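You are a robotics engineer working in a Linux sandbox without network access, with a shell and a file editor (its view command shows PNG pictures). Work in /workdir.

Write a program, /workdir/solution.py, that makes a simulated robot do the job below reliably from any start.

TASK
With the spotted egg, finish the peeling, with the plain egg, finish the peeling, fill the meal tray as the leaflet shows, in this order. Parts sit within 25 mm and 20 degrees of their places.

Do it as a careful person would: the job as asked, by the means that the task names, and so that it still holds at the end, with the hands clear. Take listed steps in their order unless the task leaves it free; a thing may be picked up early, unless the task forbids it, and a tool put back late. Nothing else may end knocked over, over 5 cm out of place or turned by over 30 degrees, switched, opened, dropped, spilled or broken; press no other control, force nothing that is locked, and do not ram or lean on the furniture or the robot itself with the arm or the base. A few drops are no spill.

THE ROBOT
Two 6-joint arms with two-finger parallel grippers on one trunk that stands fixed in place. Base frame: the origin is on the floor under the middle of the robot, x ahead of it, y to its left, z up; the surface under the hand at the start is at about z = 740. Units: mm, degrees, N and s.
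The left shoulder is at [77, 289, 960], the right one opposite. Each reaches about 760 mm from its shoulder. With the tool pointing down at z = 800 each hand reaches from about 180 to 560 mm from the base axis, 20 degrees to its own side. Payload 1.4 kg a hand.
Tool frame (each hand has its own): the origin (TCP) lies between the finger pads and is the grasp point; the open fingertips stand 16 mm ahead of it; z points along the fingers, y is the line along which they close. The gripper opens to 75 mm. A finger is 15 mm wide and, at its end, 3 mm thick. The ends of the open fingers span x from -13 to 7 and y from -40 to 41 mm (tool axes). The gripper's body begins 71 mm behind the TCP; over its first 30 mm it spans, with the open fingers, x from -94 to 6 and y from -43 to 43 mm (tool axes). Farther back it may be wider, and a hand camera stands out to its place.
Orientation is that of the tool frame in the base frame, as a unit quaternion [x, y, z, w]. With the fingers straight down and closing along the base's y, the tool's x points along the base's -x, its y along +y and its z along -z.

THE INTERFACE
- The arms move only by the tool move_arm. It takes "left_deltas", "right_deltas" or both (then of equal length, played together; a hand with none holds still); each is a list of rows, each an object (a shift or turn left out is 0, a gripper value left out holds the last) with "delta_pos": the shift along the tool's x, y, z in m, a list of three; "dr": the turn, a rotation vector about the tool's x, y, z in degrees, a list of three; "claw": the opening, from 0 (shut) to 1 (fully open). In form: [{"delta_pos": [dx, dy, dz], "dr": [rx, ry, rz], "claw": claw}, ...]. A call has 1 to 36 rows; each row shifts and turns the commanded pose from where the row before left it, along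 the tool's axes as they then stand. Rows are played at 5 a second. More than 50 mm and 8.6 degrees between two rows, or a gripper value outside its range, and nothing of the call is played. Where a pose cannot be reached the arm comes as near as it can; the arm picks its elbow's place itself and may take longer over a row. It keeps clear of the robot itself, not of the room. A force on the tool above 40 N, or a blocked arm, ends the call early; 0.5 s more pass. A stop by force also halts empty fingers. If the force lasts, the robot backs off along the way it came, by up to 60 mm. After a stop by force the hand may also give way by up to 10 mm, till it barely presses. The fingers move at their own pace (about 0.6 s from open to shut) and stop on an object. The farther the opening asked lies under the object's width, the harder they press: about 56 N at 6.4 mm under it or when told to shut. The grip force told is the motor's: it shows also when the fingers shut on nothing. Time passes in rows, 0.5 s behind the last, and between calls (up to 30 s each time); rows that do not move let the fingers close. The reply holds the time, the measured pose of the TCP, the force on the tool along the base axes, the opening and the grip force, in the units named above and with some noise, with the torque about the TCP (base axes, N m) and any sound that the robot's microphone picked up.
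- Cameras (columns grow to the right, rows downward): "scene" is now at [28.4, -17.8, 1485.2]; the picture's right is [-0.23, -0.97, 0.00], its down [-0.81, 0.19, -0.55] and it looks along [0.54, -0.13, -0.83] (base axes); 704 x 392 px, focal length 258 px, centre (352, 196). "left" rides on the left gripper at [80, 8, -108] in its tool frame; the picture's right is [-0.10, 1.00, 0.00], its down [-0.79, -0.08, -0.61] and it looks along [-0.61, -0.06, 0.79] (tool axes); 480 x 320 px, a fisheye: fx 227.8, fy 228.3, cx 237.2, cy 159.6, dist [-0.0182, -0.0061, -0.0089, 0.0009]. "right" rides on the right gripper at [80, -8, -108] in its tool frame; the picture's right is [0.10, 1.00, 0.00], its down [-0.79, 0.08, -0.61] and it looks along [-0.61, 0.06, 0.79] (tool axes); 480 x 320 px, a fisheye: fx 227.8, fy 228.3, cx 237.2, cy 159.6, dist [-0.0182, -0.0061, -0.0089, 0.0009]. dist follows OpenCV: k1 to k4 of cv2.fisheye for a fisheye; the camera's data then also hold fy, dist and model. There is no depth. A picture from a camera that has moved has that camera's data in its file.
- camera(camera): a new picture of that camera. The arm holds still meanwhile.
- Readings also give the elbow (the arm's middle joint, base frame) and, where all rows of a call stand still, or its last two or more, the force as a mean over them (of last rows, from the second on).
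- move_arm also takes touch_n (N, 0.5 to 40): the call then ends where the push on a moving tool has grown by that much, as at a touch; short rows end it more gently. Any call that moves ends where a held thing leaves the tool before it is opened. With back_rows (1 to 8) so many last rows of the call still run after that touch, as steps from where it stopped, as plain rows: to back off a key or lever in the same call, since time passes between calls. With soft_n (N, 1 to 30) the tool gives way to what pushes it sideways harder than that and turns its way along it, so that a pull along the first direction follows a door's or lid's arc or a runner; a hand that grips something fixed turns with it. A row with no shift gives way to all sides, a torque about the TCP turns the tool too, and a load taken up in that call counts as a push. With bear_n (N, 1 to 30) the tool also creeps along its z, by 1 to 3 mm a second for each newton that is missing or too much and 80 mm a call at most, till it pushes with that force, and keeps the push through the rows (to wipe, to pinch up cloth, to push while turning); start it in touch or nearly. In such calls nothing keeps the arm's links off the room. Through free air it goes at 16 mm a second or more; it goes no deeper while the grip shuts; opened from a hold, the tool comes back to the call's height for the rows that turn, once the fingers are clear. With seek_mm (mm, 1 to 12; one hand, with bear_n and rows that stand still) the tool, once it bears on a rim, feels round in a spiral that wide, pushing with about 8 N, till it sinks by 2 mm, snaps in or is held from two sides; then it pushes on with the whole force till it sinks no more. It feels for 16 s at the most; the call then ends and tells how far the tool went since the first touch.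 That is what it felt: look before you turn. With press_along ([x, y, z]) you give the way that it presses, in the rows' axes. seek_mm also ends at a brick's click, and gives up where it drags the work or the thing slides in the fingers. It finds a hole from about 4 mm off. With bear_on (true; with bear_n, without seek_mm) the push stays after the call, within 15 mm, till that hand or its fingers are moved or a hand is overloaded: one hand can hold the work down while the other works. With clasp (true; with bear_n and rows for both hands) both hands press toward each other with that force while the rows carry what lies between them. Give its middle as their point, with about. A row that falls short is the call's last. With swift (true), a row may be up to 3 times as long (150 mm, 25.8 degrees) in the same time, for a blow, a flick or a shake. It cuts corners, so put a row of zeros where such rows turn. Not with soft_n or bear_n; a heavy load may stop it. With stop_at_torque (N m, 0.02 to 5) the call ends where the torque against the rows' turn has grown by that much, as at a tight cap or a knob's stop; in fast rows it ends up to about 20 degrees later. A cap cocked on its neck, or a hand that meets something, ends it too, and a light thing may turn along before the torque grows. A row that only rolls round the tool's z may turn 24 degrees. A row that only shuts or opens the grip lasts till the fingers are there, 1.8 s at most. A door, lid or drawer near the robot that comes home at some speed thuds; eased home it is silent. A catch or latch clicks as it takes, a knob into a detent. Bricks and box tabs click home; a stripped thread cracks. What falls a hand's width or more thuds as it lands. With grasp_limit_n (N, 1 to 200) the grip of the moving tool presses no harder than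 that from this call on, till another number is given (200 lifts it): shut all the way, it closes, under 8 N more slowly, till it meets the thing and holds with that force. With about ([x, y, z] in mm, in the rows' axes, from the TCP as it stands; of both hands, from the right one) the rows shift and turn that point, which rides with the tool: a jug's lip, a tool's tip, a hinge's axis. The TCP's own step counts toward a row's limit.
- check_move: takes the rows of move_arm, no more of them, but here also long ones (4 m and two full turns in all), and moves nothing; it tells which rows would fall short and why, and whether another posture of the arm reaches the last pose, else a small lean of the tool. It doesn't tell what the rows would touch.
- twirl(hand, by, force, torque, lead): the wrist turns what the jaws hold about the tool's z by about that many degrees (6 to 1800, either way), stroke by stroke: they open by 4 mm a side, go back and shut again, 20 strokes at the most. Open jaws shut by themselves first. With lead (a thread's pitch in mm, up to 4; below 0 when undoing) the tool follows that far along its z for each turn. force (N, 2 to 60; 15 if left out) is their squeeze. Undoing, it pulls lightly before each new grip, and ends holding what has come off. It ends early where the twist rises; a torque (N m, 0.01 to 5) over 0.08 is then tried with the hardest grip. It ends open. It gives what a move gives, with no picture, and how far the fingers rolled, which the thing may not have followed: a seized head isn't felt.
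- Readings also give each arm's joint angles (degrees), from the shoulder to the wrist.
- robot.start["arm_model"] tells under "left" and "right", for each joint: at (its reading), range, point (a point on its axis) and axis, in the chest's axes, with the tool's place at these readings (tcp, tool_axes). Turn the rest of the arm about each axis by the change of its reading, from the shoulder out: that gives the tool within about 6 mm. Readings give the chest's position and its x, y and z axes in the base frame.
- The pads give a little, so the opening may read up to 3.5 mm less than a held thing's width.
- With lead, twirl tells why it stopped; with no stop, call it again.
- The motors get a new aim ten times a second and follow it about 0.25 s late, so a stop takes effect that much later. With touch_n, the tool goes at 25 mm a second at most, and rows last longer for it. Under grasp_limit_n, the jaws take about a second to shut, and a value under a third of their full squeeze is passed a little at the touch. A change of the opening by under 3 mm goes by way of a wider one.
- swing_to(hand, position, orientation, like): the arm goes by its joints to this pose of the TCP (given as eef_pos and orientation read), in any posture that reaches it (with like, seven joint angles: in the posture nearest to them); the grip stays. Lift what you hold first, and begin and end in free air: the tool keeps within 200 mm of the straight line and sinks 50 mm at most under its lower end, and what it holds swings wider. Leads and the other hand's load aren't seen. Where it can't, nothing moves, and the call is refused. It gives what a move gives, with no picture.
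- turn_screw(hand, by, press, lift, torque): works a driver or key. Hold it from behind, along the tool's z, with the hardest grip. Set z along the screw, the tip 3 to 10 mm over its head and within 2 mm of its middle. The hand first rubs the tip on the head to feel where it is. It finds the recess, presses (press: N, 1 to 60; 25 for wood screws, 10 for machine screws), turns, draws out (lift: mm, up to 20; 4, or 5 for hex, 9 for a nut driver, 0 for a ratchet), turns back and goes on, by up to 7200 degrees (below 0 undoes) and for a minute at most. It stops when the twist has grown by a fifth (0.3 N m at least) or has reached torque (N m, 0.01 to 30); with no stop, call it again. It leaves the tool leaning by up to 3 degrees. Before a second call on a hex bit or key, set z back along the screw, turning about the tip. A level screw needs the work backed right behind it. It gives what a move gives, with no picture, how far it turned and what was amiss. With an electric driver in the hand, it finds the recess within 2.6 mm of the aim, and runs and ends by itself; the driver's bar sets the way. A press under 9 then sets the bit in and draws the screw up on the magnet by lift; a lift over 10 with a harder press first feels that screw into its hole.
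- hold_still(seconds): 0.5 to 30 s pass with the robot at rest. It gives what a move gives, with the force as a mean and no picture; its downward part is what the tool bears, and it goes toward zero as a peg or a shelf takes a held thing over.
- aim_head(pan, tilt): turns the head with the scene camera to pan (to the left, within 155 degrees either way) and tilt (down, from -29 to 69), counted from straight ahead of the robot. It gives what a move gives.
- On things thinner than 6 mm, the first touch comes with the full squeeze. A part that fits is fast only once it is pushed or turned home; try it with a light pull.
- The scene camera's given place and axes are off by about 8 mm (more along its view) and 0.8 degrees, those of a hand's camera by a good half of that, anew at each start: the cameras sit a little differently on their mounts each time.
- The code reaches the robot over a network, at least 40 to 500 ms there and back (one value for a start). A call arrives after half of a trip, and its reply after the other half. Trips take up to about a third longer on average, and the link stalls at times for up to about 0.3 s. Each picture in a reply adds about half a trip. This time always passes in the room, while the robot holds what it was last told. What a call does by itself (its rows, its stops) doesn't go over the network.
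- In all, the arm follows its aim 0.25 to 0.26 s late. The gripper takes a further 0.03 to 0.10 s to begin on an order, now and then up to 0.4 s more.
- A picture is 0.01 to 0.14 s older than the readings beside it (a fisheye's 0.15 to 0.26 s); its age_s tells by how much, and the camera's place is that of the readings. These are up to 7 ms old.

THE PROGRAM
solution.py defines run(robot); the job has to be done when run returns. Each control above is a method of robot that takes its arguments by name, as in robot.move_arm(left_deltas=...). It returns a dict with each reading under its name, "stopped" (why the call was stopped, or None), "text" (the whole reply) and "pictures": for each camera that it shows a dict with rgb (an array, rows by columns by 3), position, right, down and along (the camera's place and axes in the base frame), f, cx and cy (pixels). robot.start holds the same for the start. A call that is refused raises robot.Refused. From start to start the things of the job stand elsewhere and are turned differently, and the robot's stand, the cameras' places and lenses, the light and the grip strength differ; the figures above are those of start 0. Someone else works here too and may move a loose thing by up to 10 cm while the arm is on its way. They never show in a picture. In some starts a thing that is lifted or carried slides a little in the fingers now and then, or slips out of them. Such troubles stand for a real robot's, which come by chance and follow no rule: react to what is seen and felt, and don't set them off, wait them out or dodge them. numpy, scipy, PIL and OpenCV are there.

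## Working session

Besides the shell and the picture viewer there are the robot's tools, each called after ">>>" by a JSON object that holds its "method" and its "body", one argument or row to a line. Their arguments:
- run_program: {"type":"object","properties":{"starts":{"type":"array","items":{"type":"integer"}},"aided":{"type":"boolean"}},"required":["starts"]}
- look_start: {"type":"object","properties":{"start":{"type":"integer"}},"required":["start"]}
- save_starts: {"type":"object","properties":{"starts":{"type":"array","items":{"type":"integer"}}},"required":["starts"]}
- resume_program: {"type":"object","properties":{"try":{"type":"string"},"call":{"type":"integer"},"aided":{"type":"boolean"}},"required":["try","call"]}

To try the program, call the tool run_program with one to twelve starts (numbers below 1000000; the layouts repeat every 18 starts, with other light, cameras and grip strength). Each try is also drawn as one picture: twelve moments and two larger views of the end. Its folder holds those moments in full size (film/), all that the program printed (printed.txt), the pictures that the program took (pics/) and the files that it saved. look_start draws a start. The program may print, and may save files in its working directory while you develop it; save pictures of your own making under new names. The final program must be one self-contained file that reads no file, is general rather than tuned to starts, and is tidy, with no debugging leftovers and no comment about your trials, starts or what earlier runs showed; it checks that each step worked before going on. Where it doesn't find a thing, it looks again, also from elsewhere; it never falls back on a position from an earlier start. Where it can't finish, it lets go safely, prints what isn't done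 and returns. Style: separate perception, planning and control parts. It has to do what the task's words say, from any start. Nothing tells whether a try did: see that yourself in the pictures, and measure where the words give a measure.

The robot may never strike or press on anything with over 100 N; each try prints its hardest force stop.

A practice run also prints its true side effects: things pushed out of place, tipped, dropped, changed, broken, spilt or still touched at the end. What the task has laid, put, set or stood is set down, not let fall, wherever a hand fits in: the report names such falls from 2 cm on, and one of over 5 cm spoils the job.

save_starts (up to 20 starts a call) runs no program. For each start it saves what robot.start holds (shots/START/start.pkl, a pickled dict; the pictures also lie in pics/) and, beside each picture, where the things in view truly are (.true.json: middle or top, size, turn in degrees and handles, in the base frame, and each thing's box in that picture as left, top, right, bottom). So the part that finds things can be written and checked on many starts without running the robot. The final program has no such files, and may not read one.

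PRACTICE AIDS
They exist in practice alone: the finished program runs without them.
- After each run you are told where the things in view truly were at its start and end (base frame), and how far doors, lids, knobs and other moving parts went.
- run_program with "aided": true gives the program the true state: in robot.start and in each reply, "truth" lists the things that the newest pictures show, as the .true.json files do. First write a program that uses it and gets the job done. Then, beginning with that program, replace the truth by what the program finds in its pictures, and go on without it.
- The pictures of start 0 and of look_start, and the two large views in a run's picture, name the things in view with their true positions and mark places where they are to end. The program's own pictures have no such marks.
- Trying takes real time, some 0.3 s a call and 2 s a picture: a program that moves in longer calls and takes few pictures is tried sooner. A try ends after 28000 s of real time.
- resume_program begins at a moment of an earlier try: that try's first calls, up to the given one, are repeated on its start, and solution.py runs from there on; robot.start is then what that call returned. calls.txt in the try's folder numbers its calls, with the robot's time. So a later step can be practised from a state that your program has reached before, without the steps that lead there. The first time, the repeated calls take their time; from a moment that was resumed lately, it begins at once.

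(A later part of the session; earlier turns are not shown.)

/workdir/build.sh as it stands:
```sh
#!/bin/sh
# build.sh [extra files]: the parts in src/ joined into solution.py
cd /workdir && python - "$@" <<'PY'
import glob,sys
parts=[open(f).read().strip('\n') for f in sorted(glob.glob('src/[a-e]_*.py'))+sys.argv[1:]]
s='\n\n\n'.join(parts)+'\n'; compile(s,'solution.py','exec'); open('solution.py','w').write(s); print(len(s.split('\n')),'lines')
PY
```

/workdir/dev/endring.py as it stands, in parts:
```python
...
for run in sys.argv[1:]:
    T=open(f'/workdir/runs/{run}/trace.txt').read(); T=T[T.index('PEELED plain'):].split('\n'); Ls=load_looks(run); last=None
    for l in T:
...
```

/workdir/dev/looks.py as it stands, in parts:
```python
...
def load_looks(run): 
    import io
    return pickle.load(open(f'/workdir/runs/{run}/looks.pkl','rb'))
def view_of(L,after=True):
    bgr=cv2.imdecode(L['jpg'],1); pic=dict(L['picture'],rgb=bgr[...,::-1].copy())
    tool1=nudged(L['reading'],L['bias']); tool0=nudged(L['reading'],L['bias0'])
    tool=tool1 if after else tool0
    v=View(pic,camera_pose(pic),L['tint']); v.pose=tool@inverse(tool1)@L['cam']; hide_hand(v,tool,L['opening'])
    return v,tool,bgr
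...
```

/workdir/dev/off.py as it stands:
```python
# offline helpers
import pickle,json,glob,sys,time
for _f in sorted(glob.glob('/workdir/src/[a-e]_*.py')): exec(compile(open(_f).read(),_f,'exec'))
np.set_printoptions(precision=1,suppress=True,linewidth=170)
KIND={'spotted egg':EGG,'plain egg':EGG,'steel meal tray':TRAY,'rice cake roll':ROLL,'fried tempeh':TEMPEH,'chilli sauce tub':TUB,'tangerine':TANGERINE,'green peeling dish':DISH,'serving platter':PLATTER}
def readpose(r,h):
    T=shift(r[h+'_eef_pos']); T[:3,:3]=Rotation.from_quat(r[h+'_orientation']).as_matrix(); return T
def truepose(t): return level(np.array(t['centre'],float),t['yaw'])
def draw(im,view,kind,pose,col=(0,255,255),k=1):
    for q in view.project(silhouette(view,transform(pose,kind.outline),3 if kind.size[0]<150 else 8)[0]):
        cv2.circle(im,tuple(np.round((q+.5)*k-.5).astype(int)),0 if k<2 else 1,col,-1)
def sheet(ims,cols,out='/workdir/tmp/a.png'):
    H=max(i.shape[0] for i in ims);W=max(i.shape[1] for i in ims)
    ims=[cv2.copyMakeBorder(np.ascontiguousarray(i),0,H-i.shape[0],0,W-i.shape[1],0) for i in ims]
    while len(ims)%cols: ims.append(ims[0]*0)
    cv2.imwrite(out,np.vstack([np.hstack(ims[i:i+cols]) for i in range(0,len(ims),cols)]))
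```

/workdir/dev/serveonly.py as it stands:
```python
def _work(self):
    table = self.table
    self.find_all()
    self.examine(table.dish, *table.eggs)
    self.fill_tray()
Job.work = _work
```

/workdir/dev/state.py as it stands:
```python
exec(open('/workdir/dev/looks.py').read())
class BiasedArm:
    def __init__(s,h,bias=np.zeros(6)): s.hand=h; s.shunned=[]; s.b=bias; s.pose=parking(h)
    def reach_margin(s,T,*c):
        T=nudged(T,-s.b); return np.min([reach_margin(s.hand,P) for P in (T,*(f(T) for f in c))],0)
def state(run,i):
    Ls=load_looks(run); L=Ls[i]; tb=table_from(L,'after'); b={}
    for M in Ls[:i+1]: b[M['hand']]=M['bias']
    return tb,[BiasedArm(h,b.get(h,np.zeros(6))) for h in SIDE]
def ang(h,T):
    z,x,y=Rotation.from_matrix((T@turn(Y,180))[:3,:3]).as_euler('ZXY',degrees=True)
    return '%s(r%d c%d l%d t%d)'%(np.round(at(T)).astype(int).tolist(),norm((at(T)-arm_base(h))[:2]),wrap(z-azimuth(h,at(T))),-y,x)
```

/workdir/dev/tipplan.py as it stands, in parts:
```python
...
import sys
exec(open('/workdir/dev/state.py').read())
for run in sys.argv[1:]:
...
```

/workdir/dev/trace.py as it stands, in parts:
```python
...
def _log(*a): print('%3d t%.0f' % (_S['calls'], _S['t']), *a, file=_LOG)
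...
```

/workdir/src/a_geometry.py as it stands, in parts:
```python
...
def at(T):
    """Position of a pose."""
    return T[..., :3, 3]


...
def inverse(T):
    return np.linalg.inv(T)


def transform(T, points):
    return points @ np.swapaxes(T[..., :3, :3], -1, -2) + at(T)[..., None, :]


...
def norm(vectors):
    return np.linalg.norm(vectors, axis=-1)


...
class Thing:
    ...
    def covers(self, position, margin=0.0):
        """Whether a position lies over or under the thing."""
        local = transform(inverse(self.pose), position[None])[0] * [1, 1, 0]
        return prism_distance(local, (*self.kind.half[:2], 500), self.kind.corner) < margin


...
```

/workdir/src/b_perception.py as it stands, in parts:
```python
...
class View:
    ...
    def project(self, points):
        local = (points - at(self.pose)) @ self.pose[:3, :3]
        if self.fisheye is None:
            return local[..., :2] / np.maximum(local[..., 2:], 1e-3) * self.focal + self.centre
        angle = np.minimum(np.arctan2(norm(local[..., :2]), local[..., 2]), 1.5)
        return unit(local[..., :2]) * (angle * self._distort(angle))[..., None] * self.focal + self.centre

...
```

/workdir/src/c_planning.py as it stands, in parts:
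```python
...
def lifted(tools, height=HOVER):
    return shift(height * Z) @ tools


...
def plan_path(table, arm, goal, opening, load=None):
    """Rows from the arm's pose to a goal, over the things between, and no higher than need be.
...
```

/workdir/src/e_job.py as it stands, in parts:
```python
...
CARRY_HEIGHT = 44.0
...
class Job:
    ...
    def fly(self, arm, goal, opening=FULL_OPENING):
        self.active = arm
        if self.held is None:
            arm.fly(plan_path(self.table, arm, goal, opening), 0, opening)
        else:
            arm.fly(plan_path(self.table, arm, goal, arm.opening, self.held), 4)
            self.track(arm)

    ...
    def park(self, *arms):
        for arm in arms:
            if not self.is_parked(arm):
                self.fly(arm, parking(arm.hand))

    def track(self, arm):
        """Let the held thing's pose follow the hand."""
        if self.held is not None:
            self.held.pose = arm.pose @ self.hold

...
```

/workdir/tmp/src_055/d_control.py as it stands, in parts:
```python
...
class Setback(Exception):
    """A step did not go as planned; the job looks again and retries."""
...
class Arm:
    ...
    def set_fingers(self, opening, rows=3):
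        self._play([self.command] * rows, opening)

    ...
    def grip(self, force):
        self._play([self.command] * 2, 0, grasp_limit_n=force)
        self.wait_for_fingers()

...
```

```bash
cd /workdir; sed -n 21,32p runs/056_start16/trace.txt | cut -c1-230; awk '$1>=66 && $1<=78' runs/056_start16/moves.txt | cut -c1-200; echo; grep -n "look#2[4-8]" -A1 runs/056_start11/trace.txt | cut -c1-230; python dev/looks.py 056_start16 4 0.8 - 9 10 11 12
```

```text
 64 t106 look#9 r[324, -326, 831](r265 c-41 l-25 t27) bias [-2.8 -0.6 -0.5] by [-0.9  0.1 -0. ] tray(6,-9,0;-2) tub(-1,-4,0;0) cpu1.0
 64 t106 TIPPED [ 349.  -308.1  761.1] [ 0.4 -0.9  0.2] [([350.0, -304.0, 761.0], -149.0, 76)]
 64 t106 plan cpu1.1 5.3 r[354, -318, 770](r294 c-59 l-30 t0) -> r[346, -303, 768](r286 c-62 l46 t0) gap9
 67 t112 look#10 r[354, -319, 825](r295 c-59 l-30 t0) bias [-2.3  0.  -0.2] by [-0.9  0.   0. ] tray(8,-6,0;-2) tub(0,-1,0;0) cpu1.1
 71 t116 look#11 r[356, -315, 799](r296 c-59 l-30 t0) bias [-1.8  0.1 -0.1] by [0.4 0.1 0. ] tray(8,-6,0;-2) tub(0,-1,0;0) cpu1.1
 72 t119 down r[361, -317, 781](r301 c-58 l-30 t0) miss [ 5.3 -1.9 11.5 -0.1 -1.2 -0. ]
 77 t128 grip 15 r[346, -309, 757](r285 c-59 l-31 t-2) opening 0.2 force 3.7
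 77 t128 SETBACK the tub was not between the fingers
 83 t136 let go 10.2
 83 t136 plan cpu0.0 None
 86 t141 look#12 r[313, -290, 880](r252 c-23 l14 t0) bias [-3.  -1.7  0.9] by [-0.6 -0.2  0. ] tray(5,-4,0;-2) tub(0,3,0;0) tang(-2,-3,-3;0) cpu1.1
 86 t141 plan cpu0.8 6.1 r[261, -297, 768](r201 c-72 l29 t0) -> r[266, -312, 774](r206 c-68 l-37 t0) gap9
66 1 r[354, -319, 825](r295 c-59 l-30 t0) cmd-read [-0.3  0.4 -0.7  0.   0.3  0.2] trim [0. 0. 0. 0. 0. 0.] open 74.8 F [-1.3, -0.1, 0.8] j [-20.2, 41.5, 0.0, 96.7, 65.4, 69.5, 38.3]
68 1 r[355, -315, 824](r295 c-59 l-30 t0) cmd-read [ 0.1  0.6 -0.4  0.2  0.3  0.1] trim [-0.3  0.4 -0.7  0.   0.3  0.2] open 65.8 F [0.4, 0.5, -0.6] j [-19.3, 41.8, 0.0, 96.3, 65.7, 69.8, 38.5]
69 3 r[356, -315, 799](r296 c-59 l-30 t0) cmd-read [-0.6  1.  -1.7  0.2  0.3  0.1] trim [-0.3  0.4 -0.7  0.   0.3  0.2] open 65.8 F [-0.3, 0.3, 0.9] j [-19.3, 45.3, 0.0, 96.9, 61.6, 69.8, 38.5]
70 1 r[356, -315, 799](r296 c-59 l-30 t0) cmd-read [-0.6  0.7 -1.9  0.2  0.3  0.1] trim [-0.3  0.4 -0.7  0.   0.3  0.2] open 65.8 F [-0.5, 0.7, -0.3] j [-19.2, 45.3, 0.0, 96.9, 61.6, 69.8, 38.5]
72 5 r[361, -317, 781](r301 c-58 l-30 t0) cmd-read [ -6.    2.5 -13.5   0.3   1.5   0.1] trim [-0.6  0.7 -1.9  0.2  0.3  0.1] open 65.4 F [-2.5, -1.7, 8.0] j [-19.4, 47.9, 0.0, 96.7, 58.4, 69.4, 38.3]
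73 3 r[363, -318, 779](r303 c-58 l-30 t1) cmd-read [-12.6   5.6 -21.5  -0.4   3.1   0.4] trim [ -5.4   2.3 -12.3   0.3   1.4   0.1] open 65.4 F [-1.0, -2.6, 11.0] j [-19.8, 48.5, 0.0, 96.5, 57.9, 68.6
74 2 r[362, -317, 778](r302 c-59 l-30 t1) cmd-read [-18.7   7.5 -22.5  -1.1   4.7   0.7] trim [-11.9   5.3 -14.   -0.3   3.    0.3] open 65.4 F [-0.6, -3.0, 12.8] j [-19.7, 48.4, 0.0, 96.7, 57.6, 68.5
75 1 r[362, -316, 778](r302 c-59 l-30 t1) cmd-read [-21.    8.6 -22.6  -1.4   5.5   1.1] trim [-14.    7.3 -14.   -0.9   4.    0.6] open 65.4 F [-1.4, -3.4, 11.9] j [-19.6, 48.4, 0.0, 96.7, 57.6, 68.6
76 2 r[346, -309, 757](r285 c-59 l-31 t-2) cmd-read [-4.2  1.1 -1.2 -0.   1.1  0.2] trim [-14.    7.3 -14.   -0.9   4.    0.6] open 0.2 F [0.2, 0.2, 1.5] j [-18.1, 51.4, 0.0, 98.3, 56.2, 71.0, 40.0]
77 2 r[346, -309, 757](r285 c-59 l-31 t-2) cmd-read [-4.2  1.1 -1.2 -0.   1.1  0.2] trim [-14.    7.3 -14.   -0.9   4.    0.6] open 0.2 F [1.3, -0.1, 0.6] j [-18.1, 51.4, 0.0, 98.3, 56.2, 71.0, 40.0]
78 2 r[346, -309, 757](r285 c-59 l-31 t-2) cmd-read [-4.2  1.1 -1.2 -0.   1.1  0.2] trim [-14.    7.3 -14.   -0.9   4.    0.6] open 0.2 F [-0.1, 0.0, 1.3] j [-18.1, 51.4, 0.0, 98.3, 56.2, 71.0, 40.0]

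55:157 t271 look#24 l[415, 133, 823](r392 c53 l28 t12) bias [-2.2  2.1  2.5] by [ 0.1 -0.4 -0.5] tray(-7,-12,0;-2) dish(-0,-15,0;-1) tub(-1,-10,0;0) cpu0.8
56-157 t271 plan cpu1.5 6.6 l[411, 158, 768](r378 c-41 l29 t0) -> l[390, 173, 774](r353 c-102 l-37 t0) gap9
57:160 t279 look#25 l[413, 158, 825](r380 c-41 l29 t0) bias [-6.3  0.7  3.3] by [ 0.6 -0.7 -0.4] dish(0,-6,0;-1) tray(-6,-4,0;-2) tub(0,-2,0;0) cpu1.2
58:164 t285 look#26 l[412, 167, 797](r376 c-41 l29 t0) bias [-5.7  0.5  3.4] by [ 0.1 -0.1  0. ] dish(2,-7,0;-1) tray(-6,-6,0;-2) tub(0,-2,0;0) cpu2.5
59-165 t290 down l[413, 165, 767](r378 c-41 l29 t0) miss [ 1.  -0.6 -0.5 -0.4 -0.  -0.2]
--
61:171 t302 look#27 l[390, 174, 819](r353 c-102 l-37 t0) bias [0.4 2.5 2.9] by [-0.3  0.1  0.7] dish(-6,-11,0;-1) tray(-11,-7,0;-1) held tub(-6,-9,5;0) [-0.7 -0.   1.1  0.3 -0.1  0.6] cpu1.0
62:174 t305 look#28 l[362, 174, 818](r327 c-100 l-37 t0) bias [-0.2  2.4  2.5] by [-1.5 -0.2 -0.3] dish(-7,-12,0;-1) tray(-11,-8,0;-1) held tub(-6,-9,3;0) [-0.3  0.1  0.3  0.4 -0.   0.6] cpu0.6
63-179 t315 let go 61.8
```

View /workdir/tmp/a.png

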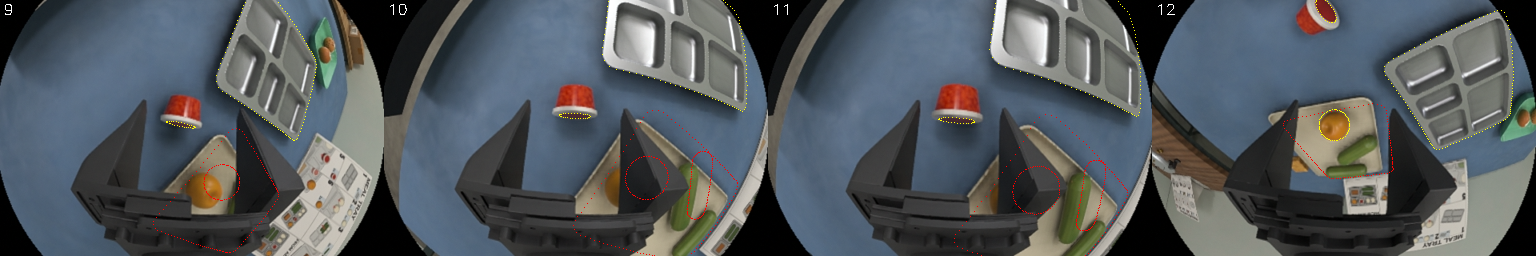

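```bash
cd /workdir; mkdir -p tmp/src_056 && cp src/*.py tmp/src_056/; cat > dev/dropover.py <<'EOF'
_carry0 = Job.carry; _D = {}
def _carry(self, arm, place, places_for, *vessel):
    table, thing = self.table, self.held
    if 'rng' not in _D:
        _D['rng'] = np.random.default_rng(int(at(table.tray.pose)[0] * 7)); _D['todo'] = set(_D['rng'].choice([f.name for f in table.foods[2:]], 3, replace=False)) | {'plain egg'}
    if vessel and vessel[0] is table.tray and thing.name in _D['todo']:
        _D['todo'].discard(thing.name); _S['n'] = 0
        for other in self.arms:
            if other is not arm: self.park(other)
        path = plan_path(table, arm, lifted(place, CARRY_HEIGHT), arm.opening, thing)
        over = [k for k, p in enumerate(path) if k > 0 and table.tray.covers(at(p @ self.hold)) and norm((at(p) - at(place))[:2]) > 25]
        if over:
            arm.fly(path[:_D['rng'].choice(over) + 1], 4); self.track(arm)
            where = transform(inverse(table.tray.pose), at(thing.pose)[None])[0]
            arm.set_fingers(arm.opening + 12, 4); arm.grip(15)
            _log('DROPPED', thing.name, where); print('dropped', thing.name, where)
            raise Setback('dropped')
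    return _carry0(self, arm, place, places_for, *vessel)
Job.carry = _carry
EOF
./build.sh dev/trace.py dev/serveonly.py dev/dropover.py
```

```text
2861 lines
```

>>> {"method": "run_program", "body": {
  "starts": [0,2,4,6,9,11],
  "aided": true
}}

```text
start 0: the program ran to its end; ended at 1589 s after 814 calls; force stops 0; side effects: none; picture: runs/057_start0/film.png
truly, at the start (base frame, mm): spotted egg middle [540.0, 220.0, 765.0], turned -16.0 degrees; plain egg middle [535.0, 138.0, 765.0], turned 9.0 degrees; steel meal tray middle [449.0, -105.0, 753.0], turned 2.0 degrees; rice cake roll middle [680.0, -426.0, 762.0], turned -93.0 degrees; rice cake roll middle [612.0, -422.0, 762.0], turned -93.0 degrees; fried tempeh middle [542.0, -378.0, 753.0], turned -88.0 degrees; chilli sauce tub middle [338.0, -320.0, 754.0], turned 16.0 degrees; tangerine middle [468.0, -394.0, 767.0], turned -93.0 degrees; green peeling dish middle [540.0, 180.0, 755.0], turned -90.0 degrees; serving platter middle [575.0, -420.0, 747.0], turned -93.0 degrees
truly, at the end (base frame, mm): spotted egg middle [340.0, -50.0, 766.0], turned 102.0 degrees; plain egg middle [406.0, -55.0, 766.0], turned 87.0 degrees; steel meal tray middle [448.0, -116.0, 753.0], turned 1.0 degrees; rice cake roll middle [397.0, -184.0, 762.0], turned -179.0 degrees; rice cake roll middle [394.0, -139.0, 762.0], turned -175.0 degrees; fried tempeh middle [528.0, -159.0, 753.0], turned 2.0 degrees; chilli sauce tub middle [257.0, -117.0, 754.0], turned 142.0 degrees; tangerine middle [541.0, -63.0, 769.0], turned 71.0 degrees; serving platter middle [590.0, -423.0, 747.0], turned -93.0 degrees
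dropped plain egg [ -2.  100.3  85.8]
Setback: dropped
Setback: the plain egg was not between the fingers
dropped tempeh [ 87.5 -86.9  49.4]
Setback: dropped
dropped tub [15.4 15.4 81.3]
Setback: dropped
Setback: no way to get at the tub
Setback: the tub is not where it was expected
Setback: the tub is not where it was expected
Setback: the tub is not where it was expected
Setback: no way to get at the tub
Setback: the tub is not where it was expected
Setback: the tub is not where it was expected
Setback: the tub is not where it was expected
Setback: the tub is not where it was expected
Setback: the tub is not where it was expected
dropped tangerine [97.1 16.8 69.4]
Setback: dropped
Setback: the tub leaves no way to go on
Setback: the tub leaves no way to go on
Setback: the tub leaves no way to go on
Setback: the tub leaves no way to go on
Setback: the tub leaves no way to go on
Setback: the tub leaves no way to go on
Setback: the tray is not where it was expected
Not done: the spotted egg is not peeled; the plain egg is not peeled; the tub is not in its place.

start 2: the program ran to its end; ended at 598 s after 323 calls; force stops 0; side effects: none; picture: runs/057_start2/film.png
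truly, at the start (base frame, mm): spotted egg middle [540.0, 320.0, 765.0], turned -16.0 degrees; plain egg middle [535.0, 238.0, 765.0], turned 9.0 degrees; steel meal tray middle [553.0, -19.0, 753.0], turned 176.0 degrees; rice cake roll middle [648.0, -252.0, 762.0], turned 73.0 degrees; rice cake roll middle [499.0, -442.0, 758.0], turned 176.0 degrees; fried tempeh middle [357.0, -196.0, 749.0], turned 144.0 degrees; chilli sauce tub middle [749.0, -306.0, 754.0], turned 28.0 degrees; tangerine middle [457.0, -255.0, 767.0], turned -90.0 degrees; green peeling dish middle [540.0, 280.0, 755.0], turned -90.0 degrees; serving platter middle [565.0, -275.0, 747.0], turned -90.0 degrees
truly, at the end (base frame, mm): spotted egg middle [650.0, -79.0, 766.0], turned -89.0 degrees; plain egg middle [590.0, -79.0, 766.0], turned -99.0 degrees; steel meal tray middle [554.0, -19.0, 753.0], turned 176.0 degrees; rice cake roll middle [605.0, 53.0, 762.0], turned -4.0 degrees; rice cake roll middle [606.0, 3.0, 762.0], turned 176.0 degrees; fried tempeh middle [476.0, 34.0, 753.0], turned 177.0 degrees; chilli sauce tub middle [526.0, -73.0, 758.0], turned 30.0 degrees; tangerine middle [459.0, -55.0, 769.0], turned 46.0 degrees; green peeling dish middle [540.0, 280.0, 755.0], turned -90.0 degrees; serving platter middle [565.0, -275.0, 747.0], turned -90.0 degrees
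dropped plain egg [ -8.5 -54.7  87.7]
Setback: dropped
dropped tempeh [89.7 10.2 72.9]
Setback: dropped
Setback: the tempeh is not where it was expected
dropped tub [24.7 95.2 73.2]
Setback: dropped
dropped tangerine [86.2 96.8 68. ]
Setback: dropped
Not done: the spotted egg is not peeled; the plain egg is not peeled.

start 4: the program ran to its end; ended at 1584 s after 602 calls; force stops 0; side effects: none; picture: runs/057_start4/film.png
truly, at the start (base frame, mm): spotted egg middle [540.0, 320.0, 765.0], turned -16.0 degrees; plain egg middle [535.0, 238.0, 765.0], turned 9.0 degrees; steel meal tray middle [570.0, -22.0, 753.0], turned 7.0 degrees; rice cake roll middle [670.0, -275.0, 762.0], turned -90.0 degrees; rice cake roll middle [344.0, -167.0, 758.0], turned 56.0 degrees; fried tempeh middle [530.0, -235.0, 753.0], turned -85.0 degrees; chilli sauce tub middle [585.0, -407.0, 754.0], turned 100.0 degrees; tangerine middle [457.0, -255.0, 767.0], turned -90.0 degrees; green peeling dish middle [540.0, 280.0, 755.0], turned -90.0 degrees
truly, at the end (base frame, mm): spotted egg middle [469.0, 18.0, 766.0], turned 95.0 degrees; plain egg middle [516.0, 29.0, 765.0], turned 102.0 degrees; steel meal tray middle [570.0, -22.0, 753.0], turned 7.0 degrees; rice cake roll middle [530.0, -87.0, 763.0], turned -173.0 degrees; rice cake roll middle [519.0, -51.0, 762.0], turned 7.0 degrees; fried tempeh middle [654.0, -80.0, 753.0], turned -161.0 degrees; chilli sauce tub middle [586.0, 38.0, 758.0], turned 62.0 degrees; tangerine middle [630.0, -39.0, 769.0], turned -63.0 degrees; serving platter middle [579.0, -275.0, 747.0], turned -90.0 degrees; green peeling dish middle [540.0, 282.0, 755.0], turned -90.0 degrees
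dropped plain egg [-29.9 102.9  79.7]
Setback: dropped
Setback: the hand did not come to rest over the plain egg
Setback: the right arm stopped: stopped in row 7 (right hand): the held thing left the tool; the commanded pose is now the measured one
Setback: the right arm stopped: stopped in row 13 (right hand): the held thing left the tool; the commanded pose is now the measured one
dropped second roll [-44.5 -96.1  63. ]
Setback: dropped
dropped tangerine [ 53.2 -21.7  80.7]
Setback: dropped
Setback: the tangerine leaves no way to go on
Setback: the tangerine leaves no way to go on
Setback: the tangerine leaves no way to go on
Setback: the tempeh is not where it was expected
Setback: the tray leaves no way to go on
Setback: the tray leaves no way to go on
Setback: the tray leaves no way to go on
Setback: the tangerine leaves no way to go on
Setback: the tangerine leaves no way to go on
Setback: the tangerine leaves no way to go on
Setback: the tempeh is not where it was expected
Setback: the tray leaves no way to go on
Setback: the tray leaves no way to go on
Setback: the tray leaves no way to go on
The work was broken off: RuntimeError('too many setbacks')
ine 2733, in run
    job.withdraw()
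    ~~~~~~~~~~~~^^
  File "solution.py", line 2716, in withdraw
    if self.persist(lambda: self.park(*self.arms), clear, 3):
       ~~~~~~~~~~~~^^^^^^^^^^^^^^^^^^^^^^^^^^^^^^^^^^^^^^^^^
  File "solution.py", line 2498, in persist
    self.recover()
    ~~~~~~~~~~~~^^
  File "solution.py", line 2819, in _rec
    if _S['n'] > 14: raise RuntimeError('too many setbacks')
                     ^^^^^^^^^^^^^^^^^^^^^^^^^^^^^^^^^^^^^^^
RuntimeError: too many setbacks

start 6: the program ran to its end; ended at 2724 s after 1092 calls; force stops 0; side effects: none; picture: runs/057_start6/film.png
truly, at the start (base frame, mm): spotted egg middle [540.0, 370.0, 765.0], turned -16.0 degrees; plain egg middle [535.0, 288.0, 765.0], turned 9.0 degrees; steel meal tray middle [546.0, 57.0, 753.0], turned 16.0 degrees; rice cake roll middle [697.0, -243.0, 762.0], turned 86.0 degrees; rice cake roll middle [323.0, -267.0, 758.0], turned 111.0 degrees; fried tempeh middle [541.0, -186.0, 753.0], turned -86.0 degrees; chilli sauce tub middle [585.0, -303.0, 758.0], turned 37.0 degrees; tangerine middle [467.0, -204.0, 767.0], turned -91.0 degrees; green peeling dish middle [540.0, 330.0, 755.0], turned -90.0 degrees; serving platter middle [575.0, -227.0, 747.0], turned -91.0 degrees
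truly, at the end (base frame, mm): spotted egg middle [430.0, 82.0, 765.0], turned 107.0 degrees; plain egg middle [493.0, 103.0, 766.0], turned 103.0 degrees; steel meal tray middle [548.0, 59.0, 753.0], turned 15.0 degrees; rice cake roll middle [514.0, -25.0, 762.0], turned 16.0 degrees; rice cake roll middle [495.0, 26.0, 762.0], turned -160.0 degrees; fried tempeh middle [629.0, 7.0, 753.0], turned -169.0 degrees; chilli sauce tub middle [566.0, 31.0, 778.0], turned 59.0 degrees; tangerine middle [609.0, 53.0, 767.0], turned -65.0 degrees; green peeling dish middle [540.0, 330.0, 755.0], turned -90.0 degrees; leaflet middle [870.0, 48.0, 873.0], turned -91.0 degrees; serving platter middle [593.0, -229.0, 747.0], turned -91.0 degrees
dropped plain egg [-17.6  89.4  80.7]
Setback: dropped
dropped second roll [ -45.7 -105.9   66.9]
Setback: dropped
dropped tub [ 35.9 -65.9  74.9]
Setback: dropped
Setback: the tub is not where it was expected
Setback: the tub is not where it was expected
Setback: the tub is not where it was expected
Setback: no way to get at the tub
Setback: the tub is not where it was expected
Setback: the tub is not where it was expected
Setback: the tub is not where it was expected
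Setback: no way to get at the tub
Setback: the tub is not where it was expected
Setback: the tub is not where it was expected
Setback: the tub leaves no way to go on
Setback: the tub is not where it was expected
Setback: the tub is not where it was expected
dropped tangerine [59.3 -6.6 86.8]
Setback: dropped
Setback: no way to get at the tangerine
Setback: the tangerine leaves no way to go on
Setback: the tangerine is not where it was expected
Setback: the tangerine is not where it was expected
Setback: no way to get at the tangerine
Setback: the tangerine leaves no way to go on
Setback: the tempeh is not where it was expected
Setback: the tray leaves no way to go on
Setback: the tray leaves no way to go on
Setback: the tray leaves no way to go on
Setback: the tub is not where it was expected
Setback: the tub is not where it was expected
Setback: the tub is not where it was expected
Setback: the tub is not where it was expected
The work was broken off: RuntimeError('too many setbacks')
ine 2733, in run
    job.withdraw()
    ~~~~~~~~~~~~^^
  File "solution.py", line 2716, in withdraw
    if self.persist(lambda: self.park(*self.arms), clear, 3):
       ~~~~~~~~~~~~^^^^^^^^^^^^^^^^^^^^^^^^^^^^^^^^^^^^^^^^^
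  File "solution.py", line 2498, in persist
    self.recover()
    ~~~~~~~~~~~~^^
  File "solution.py", line 2819, in _rec
    if _S['n'] > 14: raise RuntimeError('too many setbacks')
                     ^^^^^^^^^^^^^^^^^^^^^^^^^^^^^^^^^^^^^^^
RuntimeError: too many setbacks

start 9: the program ran to its end; ended at 1158 s after 606 calls; force stops 0; side effects: none; picture: runs/057_start9/film.png
truly, at the start (base frame, mm): spotted egg middle [540.0, 320.0, 765.0], turned -16.0 degrees; plain egg middle [535.0, 238.0, 765.0], turned 9.0 degrees; steel meal tray middle [406.0, 12.0, 753.0], turned 179.0 degrees; rice cake roll middle [557.0, -357.0, 758.0], turned -174.0 degrees; rice cake roll middle [678.0, -281.0, 762.0], turned 38.0 degrees; fried tempeh middle [362.0, -246.0, 749.0], turned 88.0 degrees; chilli sauce tub middle [674.0, -45.0, 754.0], turned 69.0 degrees; tangerine middle [468.0, -225.0, 767.0], turned -85.0 degrees; green peeling dish middle [540.0, 280.0, 755.0], turned -90.0 degrees
truly, at the end (base frame, mm): spotted egg middle [511.0, -49.0, 765.0], turned -89.0 degrees; plain egg middle [466.0, -45.0, 765.0], turned -91.0 degrees; steel meal tray middle [406.0, 13.0, 753.0], turned 179.0 degrees; rice cake roll middle [462.0, 33.0, 762.0], turned -180.0 degrees; rice cake roll middle [463.0, 82.0, 762.0], turned -1.0 degrees; fried tempeh middle [325.0, 60.0, 753.0], turned -180.0 degrees; chilli sauce tub middle [405.0, -77.0, 780.0], turned 51.0 degrees; tangerine middle [468.0, -225.0, 767.0], turned -85.0 degrees; serving platter middle [578.0, -235.0, 747.0], turned -85.0 degrees; green peeling dish middle [540.0, 280.0, 755.0], turned -90.0 degrees
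dropped plain egg [-67.6  15.1  84.2]
Setback: dropped
Setback: the plain egg is not where it was expected
Setback: the plain egg has moved
Setback: the plain egg was not between the fingers
dropped second roll [-132.    11.4   81.9]
Setback: dropped
Setback: the second roll is not where it was expected
Setback: the second roll is not where it was expected
Setback: the second roll is not where it was expected
Setback: the tray is not where it was expected
dropped tempeh [25.9 88.1 55.1]
Setback: dropped
Setback: the tempeh is not where it was expected
dropped tub [ 2.  89.3 77. ]
Setback: dropped
Setback: the tub is not where it was expected
Setback: the tub has moved
Setback: the tub is not where it was expected
Setback: the tub is not where it was expected
Setback: no way to get at the tub
Setback: the tub is not where it was expected
Setback: the tub is not where it was expected
Setback: the tub is not where it was expected
Setback: the tub is not where it was expected
Setback: the tub is not where it was expected
Setback: the tub is not where it was expected
Setback: the tub is not where it was expected
Setback: no way to get at the tub
Setback: the tub is not where it was expected
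The work was broken off: RuntimeError('too many setbacks')
ine 2733, in run
    job.withdraw()
    ~~~~~~~~~~~~^^
  File "solution.py", line 2716, in withdraw
    if self.persist(lambda: self.park(*self.arms), clear, 3):
       ~~~~~~~~~~~~^^^^^^^^^^^^^^^^^^^^^^^^^^^^^^^^^^^^^^^^^
  File "solution.py", line 2498, in persist
    self.recover()
    ~~~~~~~~~~~~^^
  File "solution.py", line 2819, in _rec
    if _S['n'] > 14: raise RuntimeError('too many setbacks')
                     ^^^^^^^^^^^^^^^^^^^^^^^^^^^^^^^^^^^^^^^
RuntimeError: too many setbacks

start 11: the program ran to its end; ended at 1509 s after 510 calls; force stops 0; side effects: none; picture: runs/057_start11/film.png
truly, at the start (base frame, mm): spotted egg middle [540.0, 320.0, 765.0], turned -16.0 degrees; plain egg middle [535.0, 238.0, 765.0], turned 9.0 degrees; steel meal tray middle [540.0, -20.0, 753.0], turned 4.0 degrees; rice cake roll middle [682.0, -276.0, 762.0], turned -89.0 degrees; rice cake roll middle [614.0, -277.0, 762.0], turned -89.0 degrees; fried tempeh middle [333.0, -311.0, 749.0], turned 131.0 degrees; chilli sauce tub middle [330.0, -139.0, 754.0], turned -66.0 degrees; tangerine middle [469.0, -258.0, 767.0], turned -89.0 degrees; green peeling dish middle [540.0, 280.0, 755.0], turned -90.0 degrees; serving platter middle [577.0, -277.0, 747.0], turned -89.0 degrees
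truly, at the end (base frame, mm): spotted egg middle [443.0, 31.0, 765.0], turned 91.0 degrees; plain egg middle [493.0, 43.0, 766.0], turned 96.0 degrees; steel meal tray middle [540.0, -20.0, 753.0], turned 3.0 degrees; rice cake roll middle [495.0, -49.0, 762.0], turned 0.0 degrees; rice cake roll middle [502.0, -93.0, 762.0], turned -6.0 degrees; fried tempeh middle [624.0, -79.0, 753.0], turned -163.0 degrees; chilli sauce tub middle [558.0, 37.0, 758.0], turned 57.0 degrees; tangerine middle [596.0, -39.0, 767.0], turned -98.0 degrees; serving platter middle [595.0, -276.0, 747.0], turned -90.0 degrees; green peeling dish middle [540.0, 280.0, 755.0], turned -90.0 degrees; leaflet middle [882.0, -36.0, 873.0], turned -91.0 degrees
dropped plain egg [-26.2  97.7  82.6]
Setback: dropped
dropped first roll [-18.1 -69.9  67.9]
Setback: dropped
dropped tempeh [ 49.9 -80.7  75.9]
Setback: dropped
dropped tangerine [ 66.9 -28.4  86.6]
Setback: dropped
Setback: the tangerine leaves no way to go on
Setback: the tangerine leaves no way to go on
Setback: the tangerine is not where it was expected
Setback: the tangerine leaves no way to go on
Setback: the tempeh is not where it was expected
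Setback: the tangerine leaves no way to go on
Setback: the tangerine is not where it was expected
Setback: the tangerine leaves no way to go on
Setback: the tangerine is not where it was expected
Setback: the tangerine leaves no way to go on
Setback: the tempeh is not where it was expected
Setback: the tangerine leaves no way to go on
Setback: the tangerine is not where it was expected
Setback: the tangerine leaves no way to go on
The work was broken off: RuntimeError('too many setbacks')
ine 2733, in run
    job.withdraw()
    ~~~~~~~~~~~~^^
  File "solution.py", line 2716, in withdraw
    if self.persist(lambda: self.park(*self.arms), clear, 3):
       ~~~~~~~~~~~~^^^^^^^^^^^^^^^^^^^^^^^^^^^^^^^^^^^^^^^^^
  File "solution.py", line 2498, in persist
    self.recover()
    ~~~~~~~~~~~~^^
  File "solution.py", line 2819, in _rec
    if _S['n'] > 14: raise RuntimeError('too many setbacks')
                     ^^^^^^^^^^^^^^^^^^^^^^^^^^^^^^^^^^^^^^^
RuntimeError: too many setbacks
```

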